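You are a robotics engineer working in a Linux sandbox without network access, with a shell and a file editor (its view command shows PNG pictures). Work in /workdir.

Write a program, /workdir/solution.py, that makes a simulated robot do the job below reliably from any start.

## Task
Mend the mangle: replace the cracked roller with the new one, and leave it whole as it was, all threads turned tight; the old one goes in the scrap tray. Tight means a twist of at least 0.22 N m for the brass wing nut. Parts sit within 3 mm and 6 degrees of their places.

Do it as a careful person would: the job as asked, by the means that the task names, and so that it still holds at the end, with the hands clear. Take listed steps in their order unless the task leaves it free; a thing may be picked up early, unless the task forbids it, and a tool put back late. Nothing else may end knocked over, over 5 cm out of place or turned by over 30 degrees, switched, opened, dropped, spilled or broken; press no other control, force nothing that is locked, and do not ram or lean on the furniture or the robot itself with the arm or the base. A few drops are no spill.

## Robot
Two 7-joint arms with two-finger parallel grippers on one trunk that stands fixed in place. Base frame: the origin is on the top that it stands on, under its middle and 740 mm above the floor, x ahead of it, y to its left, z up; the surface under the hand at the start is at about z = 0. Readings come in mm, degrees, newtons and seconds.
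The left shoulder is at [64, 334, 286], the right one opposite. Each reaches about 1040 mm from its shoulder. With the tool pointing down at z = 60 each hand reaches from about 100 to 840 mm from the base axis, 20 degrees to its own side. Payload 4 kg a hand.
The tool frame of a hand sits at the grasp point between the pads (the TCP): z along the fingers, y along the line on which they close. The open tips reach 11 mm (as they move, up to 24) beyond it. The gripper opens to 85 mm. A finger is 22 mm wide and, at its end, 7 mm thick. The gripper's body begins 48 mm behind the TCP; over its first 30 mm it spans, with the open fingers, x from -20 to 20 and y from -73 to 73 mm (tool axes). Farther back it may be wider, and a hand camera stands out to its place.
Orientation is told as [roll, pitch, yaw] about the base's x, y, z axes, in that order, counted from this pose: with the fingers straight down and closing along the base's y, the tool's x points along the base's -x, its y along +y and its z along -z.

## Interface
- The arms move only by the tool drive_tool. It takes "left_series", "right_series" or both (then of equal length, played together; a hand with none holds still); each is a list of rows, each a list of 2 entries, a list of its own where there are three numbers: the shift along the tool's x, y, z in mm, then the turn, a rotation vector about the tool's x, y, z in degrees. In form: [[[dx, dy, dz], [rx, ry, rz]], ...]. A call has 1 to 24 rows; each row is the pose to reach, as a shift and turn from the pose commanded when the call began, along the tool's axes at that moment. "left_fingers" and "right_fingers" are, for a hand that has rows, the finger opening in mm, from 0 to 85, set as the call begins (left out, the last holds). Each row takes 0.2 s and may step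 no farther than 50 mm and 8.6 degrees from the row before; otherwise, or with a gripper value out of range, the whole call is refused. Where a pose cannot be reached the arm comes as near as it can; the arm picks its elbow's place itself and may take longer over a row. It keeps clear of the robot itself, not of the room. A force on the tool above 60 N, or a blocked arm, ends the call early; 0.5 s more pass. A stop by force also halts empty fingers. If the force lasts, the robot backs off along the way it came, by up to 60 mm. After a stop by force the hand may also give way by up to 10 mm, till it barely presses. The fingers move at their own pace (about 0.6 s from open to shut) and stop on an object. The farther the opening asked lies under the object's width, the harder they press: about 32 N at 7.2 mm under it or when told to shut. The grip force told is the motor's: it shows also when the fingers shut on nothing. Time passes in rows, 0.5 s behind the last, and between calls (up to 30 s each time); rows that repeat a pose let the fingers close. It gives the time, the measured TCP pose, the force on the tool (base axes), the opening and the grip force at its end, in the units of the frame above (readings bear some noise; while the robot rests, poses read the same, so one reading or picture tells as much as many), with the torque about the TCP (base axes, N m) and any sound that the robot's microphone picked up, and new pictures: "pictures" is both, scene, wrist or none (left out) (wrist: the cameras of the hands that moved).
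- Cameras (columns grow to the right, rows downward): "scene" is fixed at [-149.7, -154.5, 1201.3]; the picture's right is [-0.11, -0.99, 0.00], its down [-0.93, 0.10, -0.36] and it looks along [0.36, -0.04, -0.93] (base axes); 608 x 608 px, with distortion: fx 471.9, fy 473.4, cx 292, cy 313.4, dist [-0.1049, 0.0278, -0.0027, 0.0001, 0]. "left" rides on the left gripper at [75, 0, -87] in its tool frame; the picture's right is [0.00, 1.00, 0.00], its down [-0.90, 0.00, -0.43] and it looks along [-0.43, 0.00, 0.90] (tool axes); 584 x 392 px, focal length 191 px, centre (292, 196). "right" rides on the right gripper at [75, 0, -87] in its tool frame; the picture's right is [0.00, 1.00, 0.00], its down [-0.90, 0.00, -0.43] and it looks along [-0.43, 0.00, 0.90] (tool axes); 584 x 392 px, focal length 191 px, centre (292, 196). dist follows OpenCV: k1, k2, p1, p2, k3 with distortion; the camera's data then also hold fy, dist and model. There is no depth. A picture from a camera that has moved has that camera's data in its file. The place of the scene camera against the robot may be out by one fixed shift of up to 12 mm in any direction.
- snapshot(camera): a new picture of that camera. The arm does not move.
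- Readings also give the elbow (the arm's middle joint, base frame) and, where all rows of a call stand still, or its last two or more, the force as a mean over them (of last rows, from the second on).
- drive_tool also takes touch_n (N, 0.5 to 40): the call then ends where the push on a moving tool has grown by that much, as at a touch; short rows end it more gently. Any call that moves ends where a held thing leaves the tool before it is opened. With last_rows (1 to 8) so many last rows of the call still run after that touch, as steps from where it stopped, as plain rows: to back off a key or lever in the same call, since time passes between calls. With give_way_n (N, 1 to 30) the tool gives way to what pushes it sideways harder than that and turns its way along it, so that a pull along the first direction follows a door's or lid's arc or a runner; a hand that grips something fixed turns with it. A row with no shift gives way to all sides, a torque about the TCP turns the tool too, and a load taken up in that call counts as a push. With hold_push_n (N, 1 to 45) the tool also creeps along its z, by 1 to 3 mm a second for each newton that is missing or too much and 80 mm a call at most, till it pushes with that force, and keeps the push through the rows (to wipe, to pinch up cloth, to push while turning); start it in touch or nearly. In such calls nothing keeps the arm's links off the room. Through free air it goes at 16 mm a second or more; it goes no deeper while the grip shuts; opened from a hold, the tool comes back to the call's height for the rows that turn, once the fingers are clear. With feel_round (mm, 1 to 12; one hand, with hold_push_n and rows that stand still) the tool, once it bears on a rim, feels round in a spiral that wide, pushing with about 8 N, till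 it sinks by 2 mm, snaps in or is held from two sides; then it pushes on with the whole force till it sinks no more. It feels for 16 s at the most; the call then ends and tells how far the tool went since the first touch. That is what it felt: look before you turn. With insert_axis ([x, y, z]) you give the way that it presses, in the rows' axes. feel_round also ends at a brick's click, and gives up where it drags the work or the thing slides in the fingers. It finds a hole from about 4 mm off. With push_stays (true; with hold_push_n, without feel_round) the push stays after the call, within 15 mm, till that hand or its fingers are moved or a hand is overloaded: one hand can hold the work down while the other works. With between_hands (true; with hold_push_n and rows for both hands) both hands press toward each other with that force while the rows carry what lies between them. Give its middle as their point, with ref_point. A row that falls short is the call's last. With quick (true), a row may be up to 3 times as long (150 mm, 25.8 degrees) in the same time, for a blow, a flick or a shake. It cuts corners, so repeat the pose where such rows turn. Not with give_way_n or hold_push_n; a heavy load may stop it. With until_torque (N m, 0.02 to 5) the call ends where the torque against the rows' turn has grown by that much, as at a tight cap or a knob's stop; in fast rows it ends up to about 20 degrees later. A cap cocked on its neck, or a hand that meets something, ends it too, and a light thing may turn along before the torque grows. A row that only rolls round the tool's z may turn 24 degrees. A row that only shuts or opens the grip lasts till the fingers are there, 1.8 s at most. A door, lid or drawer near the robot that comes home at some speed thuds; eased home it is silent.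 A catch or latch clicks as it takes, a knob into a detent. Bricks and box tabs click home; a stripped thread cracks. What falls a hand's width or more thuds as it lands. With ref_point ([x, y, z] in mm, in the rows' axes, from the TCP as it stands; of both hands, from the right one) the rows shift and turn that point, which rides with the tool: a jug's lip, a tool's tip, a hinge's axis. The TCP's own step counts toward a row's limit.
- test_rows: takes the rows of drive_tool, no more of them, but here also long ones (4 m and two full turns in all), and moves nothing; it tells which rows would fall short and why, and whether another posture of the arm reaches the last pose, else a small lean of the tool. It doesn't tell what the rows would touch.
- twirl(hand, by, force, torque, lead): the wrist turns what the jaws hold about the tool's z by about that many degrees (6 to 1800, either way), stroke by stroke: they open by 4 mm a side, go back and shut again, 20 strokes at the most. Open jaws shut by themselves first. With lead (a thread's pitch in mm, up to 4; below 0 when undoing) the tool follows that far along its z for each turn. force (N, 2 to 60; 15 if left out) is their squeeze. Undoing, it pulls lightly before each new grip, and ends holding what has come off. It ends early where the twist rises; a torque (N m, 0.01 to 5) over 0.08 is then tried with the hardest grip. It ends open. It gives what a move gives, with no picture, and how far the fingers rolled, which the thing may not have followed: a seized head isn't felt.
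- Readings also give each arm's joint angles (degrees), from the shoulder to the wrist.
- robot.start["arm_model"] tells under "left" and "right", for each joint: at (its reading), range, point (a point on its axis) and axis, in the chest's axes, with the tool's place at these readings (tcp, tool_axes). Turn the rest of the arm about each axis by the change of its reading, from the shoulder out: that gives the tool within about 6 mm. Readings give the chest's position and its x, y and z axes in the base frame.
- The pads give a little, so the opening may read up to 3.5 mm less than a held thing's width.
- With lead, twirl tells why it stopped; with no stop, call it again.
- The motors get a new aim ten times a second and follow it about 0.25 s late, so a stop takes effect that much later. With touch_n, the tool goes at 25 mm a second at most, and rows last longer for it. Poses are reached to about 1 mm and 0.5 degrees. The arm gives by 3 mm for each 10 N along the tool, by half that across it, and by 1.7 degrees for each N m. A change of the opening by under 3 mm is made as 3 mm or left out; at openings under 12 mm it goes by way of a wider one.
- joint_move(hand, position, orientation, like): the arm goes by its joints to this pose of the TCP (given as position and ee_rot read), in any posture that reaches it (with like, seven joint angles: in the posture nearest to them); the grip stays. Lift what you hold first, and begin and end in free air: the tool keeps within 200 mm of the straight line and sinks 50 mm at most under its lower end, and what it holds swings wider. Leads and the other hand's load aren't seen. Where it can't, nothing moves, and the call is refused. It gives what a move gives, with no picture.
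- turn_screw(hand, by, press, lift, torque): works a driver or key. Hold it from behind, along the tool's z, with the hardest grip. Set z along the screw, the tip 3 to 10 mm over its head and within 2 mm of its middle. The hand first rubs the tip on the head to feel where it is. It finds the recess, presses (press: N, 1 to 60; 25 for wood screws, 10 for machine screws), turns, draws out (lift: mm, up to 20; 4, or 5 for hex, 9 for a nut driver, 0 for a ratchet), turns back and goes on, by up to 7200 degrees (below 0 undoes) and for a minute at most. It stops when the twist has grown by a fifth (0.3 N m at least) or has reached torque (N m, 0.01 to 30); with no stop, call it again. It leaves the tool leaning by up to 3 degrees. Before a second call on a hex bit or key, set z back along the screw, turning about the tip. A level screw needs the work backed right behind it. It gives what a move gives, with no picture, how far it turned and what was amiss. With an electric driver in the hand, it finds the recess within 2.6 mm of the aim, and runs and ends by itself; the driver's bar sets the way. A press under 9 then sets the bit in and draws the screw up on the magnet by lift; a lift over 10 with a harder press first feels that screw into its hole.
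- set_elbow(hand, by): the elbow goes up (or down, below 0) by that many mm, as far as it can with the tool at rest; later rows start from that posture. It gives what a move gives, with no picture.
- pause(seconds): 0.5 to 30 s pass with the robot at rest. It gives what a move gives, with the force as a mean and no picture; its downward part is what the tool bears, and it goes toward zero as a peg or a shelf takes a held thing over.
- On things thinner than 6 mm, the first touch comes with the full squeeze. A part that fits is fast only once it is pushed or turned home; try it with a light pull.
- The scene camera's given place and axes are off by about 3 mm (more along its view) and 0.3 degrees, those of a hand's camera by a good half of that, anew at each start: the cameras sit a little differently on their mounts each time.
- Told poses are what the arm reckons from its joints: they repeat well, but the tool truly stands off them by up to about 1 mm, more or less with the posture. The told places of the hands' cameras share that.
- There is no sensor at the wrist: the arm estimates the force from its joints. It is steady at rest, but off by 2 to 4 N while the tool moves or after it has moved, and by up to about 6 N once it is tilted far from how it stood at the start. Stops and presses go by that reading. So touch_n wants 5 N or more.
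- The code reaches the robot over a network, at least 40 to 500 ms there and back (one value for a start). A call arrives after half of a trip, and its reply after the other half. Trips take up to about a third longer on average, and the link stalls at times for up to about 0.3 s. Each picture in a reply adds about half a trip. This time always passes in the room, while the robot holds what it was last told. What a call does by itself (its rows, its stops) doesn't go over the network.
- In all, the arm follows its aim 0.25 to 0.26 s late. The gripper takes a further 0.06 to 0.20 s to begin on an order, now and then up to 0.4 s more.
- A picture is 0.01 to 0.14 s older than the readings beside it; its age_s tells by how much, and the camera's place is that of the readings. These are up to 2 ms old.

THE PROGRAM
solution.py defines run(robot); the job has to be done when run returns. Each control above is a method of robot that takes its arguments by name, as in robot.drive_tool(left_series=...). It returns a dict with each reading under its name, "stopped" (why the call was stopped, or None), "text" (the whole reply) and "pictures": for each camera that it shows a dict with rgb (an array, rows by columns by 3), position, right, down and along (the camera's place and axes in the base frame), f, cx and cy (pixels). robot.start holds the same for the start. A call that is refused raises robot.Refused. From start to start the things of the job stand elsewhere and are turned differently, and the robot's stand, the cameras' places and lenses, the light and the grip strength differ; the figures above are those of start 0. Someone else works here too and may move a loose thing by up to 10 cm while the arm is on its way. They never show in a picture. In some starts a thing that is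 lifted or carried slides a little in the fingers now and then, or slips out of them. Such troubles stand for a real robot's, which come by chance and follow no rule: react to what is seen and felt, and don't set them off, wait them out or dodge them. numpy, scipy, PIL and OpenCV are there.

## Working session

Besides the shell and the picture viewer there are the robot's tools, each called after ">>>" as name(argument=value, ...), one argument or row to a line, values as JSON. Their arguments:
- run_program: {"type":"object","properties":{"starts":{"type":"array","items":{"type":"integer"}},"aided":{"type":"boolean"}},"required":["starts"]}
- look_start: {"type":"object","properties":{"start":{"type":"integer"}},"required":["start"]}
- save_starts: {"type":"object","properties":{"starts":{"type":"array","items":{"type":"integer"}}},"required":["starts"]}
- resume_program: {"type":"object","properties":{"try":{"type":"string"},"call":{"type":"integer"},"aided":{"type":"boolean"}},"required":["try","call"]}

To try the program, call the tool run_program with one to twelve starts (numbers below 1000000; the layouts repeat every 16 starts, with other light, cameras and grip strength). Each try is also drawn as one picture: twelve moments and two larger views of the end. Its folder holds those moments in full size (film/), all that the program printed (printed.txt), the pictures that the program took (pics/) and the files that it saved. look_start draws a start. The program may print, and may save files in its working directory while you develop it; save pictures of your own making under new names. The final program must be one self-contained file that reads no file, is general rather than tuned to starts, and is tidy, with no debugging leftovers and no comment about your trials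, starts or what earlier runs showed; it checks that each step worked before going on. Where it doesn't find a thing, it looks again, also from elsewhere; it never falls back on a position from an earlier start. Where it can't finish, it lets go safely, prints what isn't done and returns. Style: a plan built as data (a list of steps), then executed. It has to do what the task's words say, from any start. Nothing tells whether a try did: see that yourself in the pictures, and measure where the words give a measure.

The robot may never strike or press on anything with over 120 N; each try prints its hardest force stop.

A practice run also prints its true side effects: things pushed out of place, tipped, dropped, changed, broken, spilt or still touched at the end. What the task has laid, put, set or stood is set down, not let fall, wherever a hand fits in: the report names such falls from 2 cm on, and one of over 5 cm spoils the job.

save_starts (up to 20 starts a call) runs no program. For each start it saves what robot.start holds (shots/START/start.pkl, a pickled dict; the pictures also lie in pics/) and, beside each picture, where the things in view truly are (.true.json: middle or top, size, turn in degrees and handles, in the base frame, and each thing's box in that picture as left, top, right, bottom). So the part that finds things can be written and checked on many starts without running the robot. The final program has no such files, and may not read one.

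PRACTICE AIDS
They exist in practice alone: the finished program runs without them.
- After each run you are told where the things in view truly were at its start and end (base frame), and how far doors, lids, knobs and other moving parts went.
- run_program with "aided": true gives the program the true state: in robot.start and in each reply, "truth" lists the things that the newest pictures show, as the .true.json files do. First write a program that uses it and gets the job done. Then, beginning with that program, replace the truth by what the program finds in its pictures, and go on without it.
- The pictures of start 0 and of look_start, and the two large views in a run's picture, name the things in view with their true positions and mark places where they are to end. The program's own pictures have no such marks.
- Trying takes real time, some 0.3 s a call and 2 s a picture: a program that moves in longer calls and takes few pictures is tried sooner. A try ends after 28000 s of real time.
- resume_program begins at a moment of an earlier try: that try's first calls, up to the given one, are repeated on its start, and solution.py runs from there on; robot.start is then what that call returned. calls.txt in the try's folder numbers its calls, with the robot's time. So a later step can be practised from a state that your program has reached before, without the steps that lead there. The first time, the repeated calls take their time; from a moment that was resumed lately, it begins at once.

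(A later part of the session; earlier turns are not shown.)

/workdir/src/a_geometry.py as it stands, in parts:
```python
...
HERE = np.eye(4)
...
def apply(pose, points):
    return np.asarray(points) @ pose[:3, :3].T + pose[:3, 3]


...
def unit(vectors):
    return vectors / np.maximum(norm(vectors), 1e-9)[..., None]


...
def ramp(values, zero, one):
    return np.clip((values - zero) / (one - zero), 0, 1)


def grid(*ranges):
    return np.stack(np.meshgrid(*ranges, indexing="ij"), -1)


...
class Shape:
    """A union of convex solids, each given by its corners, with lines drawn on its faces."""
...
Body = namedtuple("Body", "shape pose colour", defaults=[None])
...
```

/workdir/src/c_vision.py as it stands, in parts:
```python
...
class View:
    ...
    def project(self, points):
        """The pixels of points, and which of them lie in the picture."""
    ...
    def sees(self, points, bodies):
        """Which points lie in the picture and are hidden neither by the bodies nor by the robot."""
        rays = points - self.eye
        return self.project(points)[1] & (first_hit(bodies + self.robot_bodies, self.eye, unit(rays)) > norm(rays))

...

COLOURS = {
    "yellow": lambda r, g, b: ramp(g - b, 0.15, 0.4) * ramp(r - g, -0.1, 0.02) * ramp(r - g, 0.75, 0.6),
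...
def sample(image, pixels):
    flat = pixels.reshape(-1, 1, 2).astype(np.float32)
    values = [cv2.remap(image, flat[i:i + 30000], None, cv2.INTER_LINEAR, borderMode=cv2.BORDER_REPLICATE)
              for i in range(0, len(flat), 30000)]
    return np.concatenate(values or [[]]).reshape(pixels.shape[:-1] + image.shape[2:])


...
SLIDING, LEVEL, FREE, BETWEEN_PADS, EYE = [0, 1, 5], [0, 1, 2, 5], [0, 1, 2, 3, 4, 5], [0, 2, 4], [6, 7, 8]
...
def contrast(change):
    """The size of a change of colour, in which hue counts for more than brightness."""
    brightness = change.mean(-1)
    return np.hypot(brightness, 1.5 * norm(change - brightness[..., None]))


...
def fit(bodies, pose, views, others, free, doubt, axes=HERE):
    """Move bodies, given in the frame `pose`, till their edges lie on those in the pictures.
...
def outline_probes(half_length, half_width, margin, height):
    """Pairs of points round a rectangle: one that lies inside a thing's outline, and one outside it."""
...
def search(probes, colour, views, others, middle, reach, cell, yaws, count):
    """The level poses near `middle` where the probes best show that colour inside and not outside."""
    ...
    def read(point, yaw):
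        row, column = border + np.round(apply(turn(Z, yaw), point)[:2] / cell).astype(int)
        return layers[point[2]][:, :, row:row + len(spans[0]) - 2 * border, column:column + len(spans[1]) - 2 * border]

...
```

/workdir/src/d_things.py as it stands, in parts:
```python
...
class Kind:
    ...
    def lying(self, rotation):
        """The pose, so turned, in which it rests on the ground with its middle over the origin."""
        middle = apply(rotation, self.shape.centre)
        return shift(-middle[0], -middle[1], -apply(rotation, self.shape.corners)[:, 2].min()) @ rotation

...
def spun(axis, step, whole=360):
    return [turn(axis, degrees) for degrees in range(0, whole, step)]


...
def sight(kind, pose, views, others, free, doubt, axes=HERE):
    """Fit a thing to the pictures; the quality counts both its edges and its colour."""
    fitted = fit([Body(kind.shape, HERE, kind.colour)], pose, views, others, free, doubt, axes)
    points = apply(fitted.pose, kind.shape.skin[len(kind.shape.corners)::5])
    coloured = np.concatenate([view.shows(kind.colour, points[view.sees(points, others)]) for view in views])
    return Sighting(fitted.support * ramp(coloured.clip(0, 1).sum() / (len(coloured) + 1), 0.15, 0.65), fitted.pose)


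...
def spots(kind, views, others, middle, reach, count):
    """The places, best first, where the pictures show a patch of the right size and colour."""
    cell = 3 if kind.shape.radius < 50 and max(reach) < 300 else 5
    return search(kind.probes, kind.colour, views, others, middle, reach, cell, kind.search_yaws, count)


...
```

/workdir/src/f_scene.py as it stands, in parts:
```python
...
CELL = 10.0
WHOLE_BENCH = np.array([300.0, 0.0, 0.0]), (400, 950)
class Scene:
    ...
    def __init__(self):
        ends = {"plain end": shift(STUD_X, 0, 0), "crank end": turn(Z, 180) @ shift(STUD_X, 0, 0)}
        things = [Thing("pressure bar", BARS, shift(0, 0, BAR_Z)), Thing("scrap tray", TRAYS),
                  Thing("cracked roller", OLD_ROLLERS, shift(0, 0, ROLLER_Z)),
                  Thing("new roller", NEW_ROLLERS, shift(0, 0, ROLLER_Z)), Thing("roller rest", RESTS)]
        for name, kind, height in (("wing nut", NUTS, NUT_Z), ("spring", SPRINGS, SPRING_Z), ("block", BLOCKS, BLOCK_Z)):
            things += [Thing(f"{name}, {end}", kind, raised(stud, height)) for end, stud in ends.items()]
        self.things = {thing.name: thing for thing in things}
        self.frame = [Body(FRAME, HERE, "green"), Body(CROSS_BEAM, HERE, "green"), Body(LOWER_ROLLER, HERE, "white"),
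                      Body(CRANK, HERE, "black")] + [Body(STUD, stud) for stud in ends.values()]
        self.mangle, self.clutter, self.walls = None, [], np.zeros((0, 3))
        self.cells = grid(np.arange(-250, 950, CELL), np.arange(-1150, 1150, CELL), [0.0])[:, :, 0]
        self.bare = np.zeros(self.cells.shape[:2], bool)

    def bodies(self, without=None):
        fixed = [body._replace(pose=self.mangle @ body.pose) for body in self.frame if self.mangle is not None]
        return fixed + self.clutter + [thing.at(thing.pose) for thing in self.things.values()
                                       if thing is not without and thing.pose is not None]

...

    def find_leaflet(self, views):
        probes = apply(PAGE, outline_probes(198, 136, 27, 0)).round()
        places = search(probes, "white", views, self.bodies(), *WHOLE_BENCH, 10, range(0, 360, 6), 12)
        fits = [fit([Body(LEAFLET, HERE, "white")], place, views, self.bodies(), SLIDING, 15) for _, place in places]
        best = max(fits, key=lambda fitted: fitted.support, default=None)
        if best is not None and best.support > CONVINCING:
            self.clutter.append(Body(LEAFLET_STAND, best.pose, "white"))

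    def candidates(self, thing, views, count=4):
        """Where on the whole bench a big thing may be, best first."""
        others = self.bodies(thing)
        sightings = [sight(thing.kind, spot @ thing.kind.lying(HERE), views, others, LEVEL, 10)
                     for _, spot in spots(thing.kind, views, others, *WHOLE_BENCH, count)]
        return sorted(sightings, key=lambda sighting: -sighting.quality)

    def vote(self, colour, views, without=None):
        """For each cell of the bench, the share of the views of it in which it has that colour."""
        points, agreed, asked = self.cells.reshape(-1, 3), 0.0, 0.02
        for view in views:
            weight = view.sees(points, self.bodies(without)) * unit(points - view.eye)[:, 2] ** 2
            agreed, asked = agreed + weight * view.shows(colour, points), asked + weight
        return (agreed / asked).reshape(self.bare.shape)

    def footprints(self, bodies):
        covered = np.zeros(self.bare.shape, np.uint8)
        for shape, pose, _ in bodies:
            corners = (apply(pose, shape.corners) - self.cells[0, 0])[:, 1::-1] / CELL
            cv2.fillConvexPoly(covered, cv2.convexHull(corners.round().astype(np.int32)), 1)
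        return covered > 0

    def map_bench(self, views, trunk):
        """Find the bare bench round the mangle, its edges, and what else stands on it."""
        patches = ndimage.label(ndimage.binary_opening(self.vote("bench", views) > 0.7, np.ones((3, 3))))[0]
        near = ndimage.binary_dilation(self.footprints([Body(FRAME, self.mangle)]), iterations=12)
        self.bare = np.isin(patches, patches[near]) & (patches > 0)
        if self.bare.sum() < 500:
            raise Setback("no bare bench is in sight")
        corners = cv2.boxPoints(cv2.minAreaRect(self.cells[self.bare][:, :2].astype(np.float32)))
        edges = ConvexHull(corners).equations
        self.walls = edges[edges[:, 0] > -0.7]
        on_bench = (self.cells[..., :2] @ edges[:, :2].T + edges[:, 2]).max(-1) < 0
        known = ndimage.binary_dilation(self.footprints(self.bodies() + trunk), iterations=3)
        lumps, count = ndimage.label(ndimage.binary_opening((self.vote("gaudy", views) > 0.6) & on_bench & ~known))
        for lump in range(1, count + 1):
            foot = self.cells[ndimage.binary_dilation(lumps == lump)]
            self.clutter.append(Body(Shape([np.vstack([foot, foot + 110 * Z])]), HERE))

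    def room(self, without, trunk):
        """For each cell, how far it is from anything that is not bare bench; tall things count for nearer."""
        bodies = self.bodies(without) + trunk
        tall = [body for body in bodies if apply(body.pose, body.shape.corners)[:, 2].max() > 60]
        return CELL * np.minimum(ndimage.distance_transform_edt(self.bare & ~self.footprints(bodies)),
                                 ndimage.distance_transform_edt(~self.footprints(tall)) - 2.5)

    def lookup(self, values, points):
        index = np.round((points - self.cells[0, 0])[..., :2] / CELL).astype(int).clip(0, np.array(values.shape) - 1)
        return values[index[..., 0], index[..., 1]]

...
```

```bash
cd /workdir; python - <<'E'
s=open('src/f_scene.py').read()
a=s.index('    def find_leaflet'); b=s.index('    def candidates')
s=s[:a]+'''    def find_leaflet(self, views):
        probes = apply(PAGE, outline_probes(170, 100, 85, 0)).round()
        places = search(probes, "printed", views, self.bodies(), *WHOLE_BENCH, 12, range(0, 360, 8), 3)
        fits = [fit([Body(LEAFLET, HERE, "white")], place, views, self.bodies(), SLIDING, 30)
                for score, place in places if score > max(0.3, 0.8 * places[0][0])]
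        if fits:
            self.clutter.append(Body(LEAFLET_STAND, max(fits, key=lambda fitted: fitted.support).pose, "white"))

'''+s[b:]
a=s.index('    def map_bench'); b=s.index('    def room')
s=s[:a]+'''    def bench_edge(self, facing, views, covered):
        """The first long straight line on the bench top, going from the mangle along the x of `facing`."""
        reaches = np.arange(280, 1000, 4.0)
        points = apply(facing, grid(reaches, np.arange(-300, 301, 20), [0.0])[:, :, 0])
        agreed, asked = 0.0, 3.0
        for view in views:
            shown = view.sees(points.reshape(-1, 3), self.bodies()).reshape(points.shape[:2])
            weight = (shown & ~self.lookup(covered, points)) * unit(points - view.eye)[..., 2] ** 2
            weight, tones = np.minimum(weight[4:], weight[:-4]), sample(view.tones, view.project(points)[0])
            agreed = agreed + (weight * ramp(contrast(tones[4:] - tones[:-4]), 0.04, 0.15)).sum(1)
            asked = asked + weight.sum(1)
        reach = reaches[3 + np.argmax(agreed / asked >= 0.8 * (agreed / asked).max())]
        return [*facing[:2, 0], -reach - facing[:2, 0] @ facing[:2, 3]]

    def map_bench(self, views, trunk):
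        """Find the bench's edges, where it is bare, and what else stands on it."""
        covered = ndimage.binary_dilation(self.footprints(self.bodies() + trunk), iterations=4)
        edges = np.array([self.bench_edge(self.mangle @ side, views, covered) for side in spun(Z, 90)])
        self.walls = edges[edges[:, 0] > -0.7]
        self.top = (self.cells[..., :2] @ edges[:, :2].T + edges[:, 2]).max(-1) < -CELL
        self.bare = self.top & (self.vote("bench", views) > 0.6)
        strange = ndimage.binary_opening((self.vote("gaudy", views) > 0.6) & self.top & ~covered, np.ones((3, 3)))
        lumps, count = ndimage.label(strange)
        for lump in range(1, count + 1):
            foot = self.cells[ndimage.binary_dilation(lumps == lump)]
            self.clutter.append(Body(Shape([np.vstack([foot, foot + 110 * Z])]), HERE, "yellow"))

'''+s[b:]
s=s.replace("self.bare = np.zeros(self.cells.shape[:2], bool)","self.top = self.bare = np.ones(self.cells.shape[:2], bool)")
s=s.replace('''        sightings = [sight(thing.kind, spot @ thing.kind.lying(HERE), views, others, LEVEL, 10)
                     for _, spot in spots(thing.kind, views, others, *WHOLE_BENCH, count)]
''','''        sightings = []
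        for score, spot in spots(thing.kind, views, others, *WHOLE_BENCH, count):
            quality, pose = sight(thing.kind, spot @ thing.kind.lying(HERE), views, others, SLIDING, 10)
            sightings.append(Sighting(quality + score, pose))
''')
open('src/f_scene.py','w').write(s)
s=open('src/c_vision.py').read()
s=s.replace('''COLOURS = {''','''def printed(tone):
    """Where pale paper bears many fine dark marks."""
    paper = cv2.morphologyEx(tone, cv2.MORPH_CLOSE, np.ones((11, 11), np.uint8))
    ink = ramp(paper - tone, 0.08, 0.2) * ramp(paper, -0.05, 0.1)
    return ramp(cv2.blur(ink, (21, 21)), 0.06, 0.22)


COLOURS = {''').replace('''    "gaudy"''','''    "printed": lambda r, g, b: printed(b),
    "gaudy"''')
open('src/c_vision.py','w').write(s)
E
python dev/t_scene.py 0 1 2 3 4 5 7 8 9 11 14 15 | sed -E 's/M \[.*leaf/leaf/; s/, /,/g'
```

```text
0 leaf [0. 1.] [0.48]
     scrap  [(1.22,[170,-606,0]),(0.74,[48,-605,0])]     new ro [(1.34,[237,-58,22]),(1.01,[255,-57,22]),(0.88,[250,-136,22])]     roller [(1.5,[206,75,0]),(1.09,[206,21,0])]
     walls [-443. -937. -596.] clutter 3 8.6
1 leaf [1. 0.] [0.38]
     scrap  [(1.24,[117,-560,0]),(0.97,[45,-560,0])]     new ro [(1.16,[74,106,22]),(0.78,[11,100,22]),(0.66,[590,-151,22])]     roller [(1.42,[72,143,0]),(0.83,[72,570,0])]
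     walls [-497. -895. -547.] clutter 3 8.2
2 leaf [3. 0.] [0.45]
     scrap  [(1.27,[170,-210,0]),(0.95,[115,-210,0])]     new ro [(1.12,[78,142,22]),(0.99,[106,157,22]),(0.92,[42,124,22])]     roller [(1.33,[206,472,0]),(0.83,[241,920,0])]
     walls [-850. -546. -598.] clutter 3 8.7
3 leaf [0. 0.] [0.39]
     scrap  [(1.17,[169,-660,0]),(0.88,[95,-657,0])]     new ro [(1.16,[183,-48,22]),(0.97,[532,128,22]),(0.75,[241,-44,22])]     roller [(1.21,[180,-4,0]),(0.71,[193,466,0])]
     walls [-398. -998. -599.] clutter 3 8.9
4 leaf [1. 0.] [0.35]
     scrap  [(1.1,[166,-608,0]),(0.83,[125,-609,0])]     new ro [(1.01,[223,63,22]),(0.82,[272,80,22]),(0.58,[342,106,22])]     roller [(1.47,[213,101,0]),(0.79,[40,520,0])]
     walls [-450. -950. -596.] clutter 3 8.6
5 leaf [2. 0.] [0.43]
     scrap  [(1.29,[114,-661,0]),(0.94,[52,-660,0])]     new ro [(1.16,[204,-11,22]),(0.85,[231,-27,22]),(0.84,[539,114,22])]     roller [(1.22,[218,18,0]),(0.93,[258,4,0])]
     walls [-397. -999. -547.] clutter 3 8.5
7 leaf [2. 0.] [0.35]
     scrap  [(1.25,[118,-564,0]),(0.52,[214,-664,0])]     new ro [(1.15,[88,110,22]),(0.79,[174,116,22]),(0.69,[676,-72,22])]     roller [(1.26,[83,151,0]),(0.8,[82,567,0])]
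     walls [-501. -903. -554.] clutter 3 8.6
8 leaf [1. 0.] [0.42]
     scrap  [(1.29,[115,-613,0]),(0.99,[34,-613,0])]     new ro [(1.41,[211,-37,22]),(1.12,[224,-35,22]),(0.93,[266,-30,22])]     roller [(1.57,[156,74,0]),(1.16,[156,22,0])]
     walls [-449. -951. -553.] clutter 3 8.6
9 leaf [1. 0.] [0.31]
     scrap  [(1.25,[119,-560,0]),(0.5,[145,-458,0])]     new ro [(1.2,[202,0,22]),(0.91,[256,0,22]),(0.81,[195,-83,22])]     roller [(1.44,[154,126,0]),(0.88,[154,45,0])]
     walls [-496. -912. -554.] clutter 3 8.6
11 leaf [2. 0.] [0.44]
     scrap  [(1.34,[170,-213,0]),(1.03,[118,-213,0])]     new ro [(1.31,[333,285,22]),(0.96,[417,353,22]),(0.93,[413,299,22])]     roller [(1.48,[206,474,0]),(0.8,[205,419,0])]
     walls [-844. -548. -605.] clutter 3 8.5
14 leaf [2. 1.] [0.33]
     scrap  [(1.16,[168,-613,0]),(0.92,[61,-613,0])]     new ro [(1.05,[110,-143,22]),(0.73,[627,145,22]),(0.52,[28,-61,22])]     roller [(1.47,[203,77,0]),(0.64,[202,-12,0])]
     walls [-449. -951. -600.] clutter 3 8.1
15 leaf [1. 0.] [0.42]
     scrap  [(1.28,[168,-561,0]),(0.75,[225,-561,0])]     new ro [(1.3,[254,100,22]),(1.05,[298,81,22]),(0.9,[324,70,22])]     roller [(1.24,[267,143,0]),(0.95,[316,121,0])]
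     walls [-497. -899. -596.] clutter 3 8.3
```

View /workdir/dev/a.png

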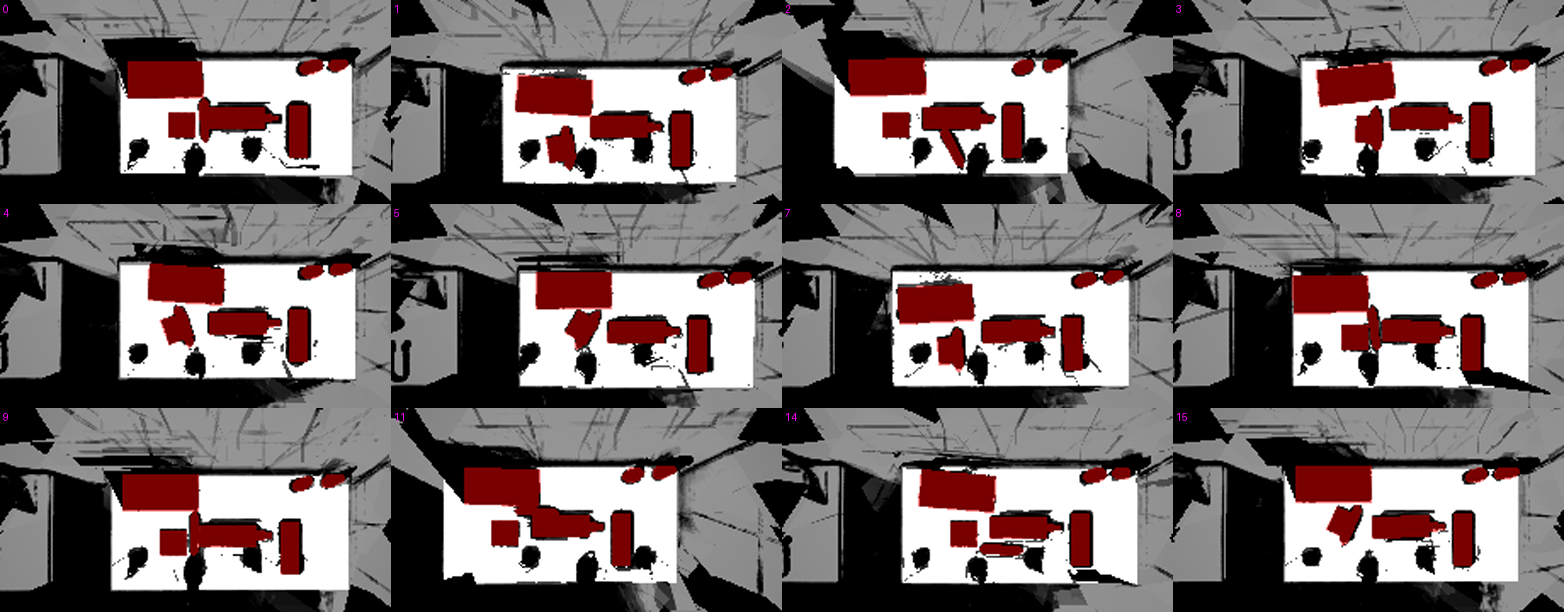

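```bash
cd /workdir; ls src dev; wc -l src/*; cat src/a_geometry.py src/b_models.py
```

```text
dev:
a.png
b.png
base.py
build.py
e1.py
e2.py
e3.py
e4.py
e5.py
e6.py
e7.py
hook.py
lib.py
mont.py
q.py
scenes0.png
scenes1.png
scenes2.png
scenes3.png
t_ba.py
t_edge.py
t_fit.py
t_fit2.py
t_leaf.py
t_mask.py
t_nut.py
t_scene.py
t_search.py
truths.py
x1.py

src:
a_geometry.py
b_models.py
c_vision.py
d_things.py
e_arm.py
f_scene.py
  212 src/a_geometry.py
   74 src/b_models.py
  228 src/c_vision.py
  123 src/d_things.py
  159 src/e_arm.py
  145 src/f_scene.py
  941 total
"""Mend the mangle: take it apart, exchange the cracked roller and build it up again.

Every part is a small solid model. Its pose is found by fitting the model's edges to the hand
cameras' pictures, and each grip is chosen by testing the hand's model against everything known.
Lengths are in mm, angles in degrees, and poses are 4 x 4 matrices in the base frame.
"""
import functools
import itertools
from collections import namedtuple
from dataclasses import dataclass, field, replace

import cv2
import numpy as np
from scipy import ndimage
from scipy.spatial import ConvexHull
from scipy.spatial.transform import Rotation

cv2.setNumThreads(1)

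# ---------------------------------------------------------------- poses

X, Y, Z = np.eye(3)
HERE = np.eye(4)


def shift(*offset):
    pose = np.eye(4)
    pose[:3, 3] = np.ravel(offset)
    return pose


def turn(axis, degrees=1.0):
    pose = np.eye(4)
    pose[:3, :3] = cv2.Rodrigues(np.radians(degrees) * np.asarray(axis, float))[0]
    return pose


def turned_in_place(pose, rotation):
    return shift(pose[:3, 3]) @ rotation @ shift(-pose[:3, 3]) @ pose


def from_axes(y_axis, z_axis, origin):
    pose = shift(origin)
    pose[:3, :3] = np.column_stack([np.cross(y_axis, z_axis), y_axis, z_axis])
    return pose


def inverse(pose):
    return np.linalg.inv(pose)


def apply(pose, points):
    return np.asarray(points) @ pose[:3, :3].T + pose[:3, 3]


def norm(vectors):
    return np.linalg.norm(vectors, axis=-1)


def unit(vectors):
    return vectors / np.maximum(norm(vectors), 1e-9)[..., None]


def angle(a, b):
    return np.degrees(np.arccos(np.clip(unit(a) @ unit(b), -1, 1)))


def swing(a, b):
    """The rotation vector of the shortest turn from one direction to another."""
    axis = np.cross(a, b)
    if norm(axis) < 1e-6:
        axis = np.cross(a, X if abs(a[0]) < 0.9 else Y)
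    return unit(axis) * angle(a, b)


def heading(vector):
    return np.degrees(np.arctan2(vector[1], vector[0]))


def wrap(degrees):
    return (degrees + 180) % 360 - 180


def rotation_vector(pose):
    return Rotation.from_matrix(pose[:3, :3]).as_rotvec(degrees=True)


def apart(a, b):
    """The distance and the angle between two poses."""
    return norm(a[:3, 3] - b[:3, 3]), norm(rotation_vector(inverse(a) @ b))


def ramp(values, zero, one):
    return np.clip((values - zero) / (one - zero), 0, 1)


def grid(*ranges):
    return np.stack(np.meshgrid(*ranges, indexing="ij"), -1)


# ---------------------------------------------------------------- solid models

def box(xs, ys, zs):
    return np.array(list(itertools.product(xs, ys, zs)), float)


def circle(centre, axis, radius, sides):
    spokes = np.linspace(0, 2 * np.pi, sides, endpoint=False)
    flat = radius * np.column_stack([np.cos(spokes), np.sin(spokes), 0 * spokes])
    return apply(shift(centre) @ turn(swing(Z, np.asarray(axis, float))), flat)


def rod(start, end, radius, sides=24):
    axis = np.subtract(end, start)
    return np.vstack([circle(start, axis, radius, sides), circle(end, axis, radius, sides)])


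def rim(centre, normal, radius):
    """The mouth of a hole, as a line drawn on a face."""
    points = circle(centre, normal, radius * 1.01, 20)
    return np.vstack([points, points[:1]]), normal


class Shape:
    """A union of convex solids, each given by its corners, with lines drawn on its faces."""

    def __init__(self, solids, lines=(), spacing=8.0):
        self.hulls = [ConvexHull(corners) for corners in solids]
        self.lines, self.spacing = lines, spacing
        self.corners = np.vstack(solids)
        self.planes = [np.unique(hull.equations.round(5) + 0.0, axis=0) for hull in self.hulls]
        self.lows = np.array([corners.min(0) for corners in solids])
        self.highs = np.array([corners.max(0) for corners in solids])
        self.centre = (self.corners.min(0) + self.corners.max(0)) / 2
        self.radius = norm(self.corners - self.centre).max()

    def edges(self):
        """Points on the edges: place, direction, and the normals of the two faces that meet there."""
        pieces = [(a, b, normal, normal) for line, normal in self.lines for a, b in zip(line, line[1:])]
        for hull in self.hulls:
            for face, neighbours in enumerate(hull.neighbors):
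                for opposite, other in enumerate(neighbours):
                    normals = hull.equations[[face, other], :3]
                    if other > face and normals[0] @ normals[1] < 0.9999:
                        pieces.append((*hull.points[np.delete(hull.simplices[face], opposite)], *normals))
        samples = []
        for a, b, first, second in pieces:
            along = np.subtract(b, a, dtype=float)
            count = max(1, round(norm(along) / self.spacing))
            samples += [(a + along * (i + 0.5) / count, unit(along), first, second) for i in range(count)]
        samples = np.array(samples)
        outside = samples[:, 0] + 0.3 * unit(samples[:, 2] + samples[:, 3])
        return samples[self.distance(outside) > 0].transpose(1, 0, 2)

    def skin(self):
        """Points spread over the whole surface, the corners among them."""
        spread = []
        for hull in self.hulls:
            for a, b, c in hull.points[hull.simplices]:
                steps = np.linspace(0, 1, int(max(norm(b - a), norm(c - a)) / self.spacing) + 2)
                weights = grid(steps, steps).reshape(-1, 2)
                spread.append(a + weights[weights.sum(1) < 1.001] @ [b - a, c - a])
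        spread = np.vstack(spread)
        _, thinned = np.unique(np.floor(spread / self.spacing), axis=0, return_index=True)
        return np.vstack([self.corners, spread[thinned]])

    def distance(self, points, far=30.0):
        """How far points lie outside the shape (negative inside), counted up to `far`."""
        least = np.full(len(points), far)
        for planes, low, high in zip(self.planes, self.lows, self.highs):
            near = np.flatnonzero(((points > low - far) & (points < high + far)).all(1))
            if len(near):
                least[near] = np.minimum(least[near], (points[near] @ planes[:, :3].T + planes[:, 3]).max(1))
        return least

    def first_hit(self, eye, rays):
        """How far each unit ray from the eye runs before it meets the shape."""
        first = np.full(len(rays), np.inf)
        middles = (self.lows + self.highs) / 2 - eye
        beyond = norm(middles) ** 2 - norm(self.highs - self.lows) ** 2 / 4
        aimed = (rays @ middles.T > np.sqrt(np.maximum(beyond, 0))) | (beyond < 0)
        for solid in np.flatnonzero(aimed.any(0)):
            which, planes = np.flatnonzero(aimed[:, solid]), self.planes[solid]
            slope = rays[which] @ planes[:, :3].T + 1e-12
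            run = -(planes[:, :3] @ eye + planes[:, 3]) / slope
            enter, leave = np.where(slope < 0, run, 0).max(1), np.where(slope > 0, run, np.inf).min(1)
            first[which] = np.minimum(first[which], np.where(enter < leave, enter, np.inf))
        return first


Body = namedtuple("Body", "shape pose colour", defaults=[None])


def distance(bodies, points, far=30.0):
    least = np.full(len(points), far)
    middle = points.mean(0)
    spread = norm(points - middle).max() + far
    for shape, pose, _ in bodies:
        if norm(apply(pose, shape.centre) - middle) < spread + shape.radius:
            least = np.minimum(least, shape.distance(apply(inverse(pose), points), far))
    return least


def first_hit(bodies, eye, rays):
    first = np.full(len(rays), np.inf)
    for shape, pose, _ in bodies:
        first = np.minimum(first, shape.first_hit((eye - pose[:3, 3]) @ pose[:3, :3], rays @ pose[:3, :3]))
    return first


# ---------------------------------------------------------------- the robot's body

FINGERS_DOWN = np.diag([-1.0, 1.0, -1.0, 1.0])
CAMERA_IN_TOOL = np.array([75.0, 0.0, -87.0])
UPPER_ARM, FOREARM, WRIST_TO_TCP = 421.0, 314.0, 309.0
PAD_LENGTH = 37.5

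ARM_BASE = Shape([rod((0, 0, 0), (0, 0, 235), 48, 12), rod((0, 0, 235), (0, 0, 335), 66, 12)])
ARM_ROOM = Shape([rod((0, 0, 335), (0, 0, 520), 55, 12)])
ARM_LINKS = [Shape([rod((0, 0, -45), (0, 0, length + 45), 58, 8)]) for length in (UPPER_ARM, FOREARM)]
MAST = Shape([rod((0, 0, 0), (0, 0, 75), 48, 12), box((-130, 65), (-34, 34), (70, 130)),
              rod((-25, 0, 128), (-171, 0, 727), 32, 8), rod((-171, 0, 727), (-171, 0, 900), 34, 8),
              box((-200, -75), (-70, 70), (800, 950))])


def fingertip(opening):
    """How far the fingertips reach beyond the TCP."""
    return np.interp(opening, [0, 16, 32, 45, 60, 72, 85], [24.1, 24.1, 23.1, 21.5, 18.6, 15.3, 10.7])


@functools.cache
def hand(opening):
    """The gripper with its camera and the wrist, in the tool frame."""
    tip, gap = fingertip(opening), opening / 2
    knee, knee_z = np.interp(opening, [0, 56], [63, 69]), np.interp(opening, [0, 85], [-64, -88])
    solids = [np.vstack([box((-19, 19), (-30, 30), [-48]), box((-36, 36), (-36, 36), (-80, -135))]),
              rod((0, 0, -135), (0, 0, -WRIST_TO_TCP - 40), 46, 12),
              box((40, 82), (-46, 46), (-175, -140)), box((62, 100), (-16, 16), (-125, -95))]
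    for side in ([1, 1, 1], [1, -1, 1]):
        joint = box((-14, 14), (gap + 2, gap + 32), [tip - 50])
        solids += [side * box((-11, 11), (gap, gap + 7), (tip - PAD_LENGTH, tip)),
                   side * box((-8, 8), (gap + 7, gap + 13), (tip - 40, tip - 8)),
                   side * np.vstack([joint, box((-13, 13), (gap + 2, gap + 15), [tip - 37])]),
                   side * np.vstack([joint, box((-19, 19), (8, knee), (knee_z - 7, knee_z))])]
    return Shape(solids, spacing=9.0)


# ---------------------------------------------------------------- the mangle

STUD_X, STUD_TOP = 141.0, 206.0
ROLLER_Z, BLOCK_Z, SPRING_Z, BAR_Z, NUT_Z = 125.5, 126.0, 163.0, 186.0, 194.0
THREAD_START, PITCH = 201.6, 1.25

FRAME = Shape([box((-165, 165), (-60, 60), (0, 6)), box((105, 155), (-30, 30), (6, 126)),
               box((-155, -105), (-30, 30), (6, 126))], spacing=5.0)
CROSS_BEAM = Shape([box((-105, 105), (-19, 19), (6, 40))])
LOWER_ROLLER = Shape([rod((-100, 0, 80), (100, 0, 80), 22.5, 36)], spacing=5.0)
CRANK = Shape([rod((-155, 0, 80), (-180, 0, 80), 22, 12), box((-182, -165), (-12, 12), (12, 80)),
               rod((-180, 0, 25), (-246, 0, 25), 13, 12)])
STUD = Shape([np.vstack([rod((0, 0, BLOCK_Z), (0, 0, STUD_TOP - 2), 4), circle((0, 0, STUD_TOP), Z, 3, 24)])],
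             spacing=3.0)

WING = [(7, 1.5), (12, 3), (19, 9.5), (20.5, 15), (19.5, 19), (16, 21), (12.5, 19), (6.5, 10.5)]
NUT = Shape([rod((0, 0, 0), (0, 0, 10.5), 8)]
            + [np.array([(side * x, y, z) for x, z in WING for y in (-1.9, 1.9)]) for side in (1, -1)],
            [rim((0, 0, 10.5), Z, 4.2), rim((0, 0, 0), -Z, 4.2)], spacing=2.0)
SPRING = Shape([rod((0, 0, -15), (0, 0, 15), 10.5)],
               [rim((0, 0, 15), Z, 5.5), rim((0, 0, -15), -Z, 5.5)], spacing=2.5)
BLOCK = Shape([box((-35, 13.6), (-16, 16), (0, 22))],
              [rim((0, 0, 22), Z, 5.5), rim((0, 0, 0), -Z, 5.5),
               ([(-35, -8, 0), (-35, -8, 7), (-35, 8, 7), (-35, 8, 0)], -X),
               ([(-35, -8, 0), (-14, -8, 0), (-14, 8, 0), (-35, 8, 0)], -Z)], spacing=3.0)
BAR = Shape([box((-160, 160), (-17, 17), (-8, 8))],
            [rim((x, 0, 8 * up), up * Z, 5.5) for x in (STUD_X, -STUD_X) for up in (1, -1)], spacing=4.0)
ROLLER = Shape([rod((-100.5, 0, 0), (100.5, 0, 0), 22.5, 36), rod((-124, 0, 0), (124, 0, 0), 6)], spacing=4.0)
TRAY = Shape([box((-150, 150), (-50, 50), (0, 4))]
             + [box((-150, 150), (side * 47, side * 50), (0, 28)) for side in (1, -1)]
             + [box((side * 147, side * 150), (-50, 50), (0, 28)) for side in (1, -1)])
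ROLLER_REST = Shape([box((-75, 75), (-70, 70), (0, 5))])
PAGE = shift(0, 0, 6) @ turn(X, 60) @ shift(0, 148.5, 0)
LEAFLET = Shape([apply(PAGE, box((-210, 210), (-148.5, 148.5), (-2, 0)))], spacing=12.0)
LEAFLET_STAND = Shape([np.vstack([apply(PAGE, box((-218, 218), (-156, 156), [8])), box((-218, 218), [200], (0, 10))])])
```

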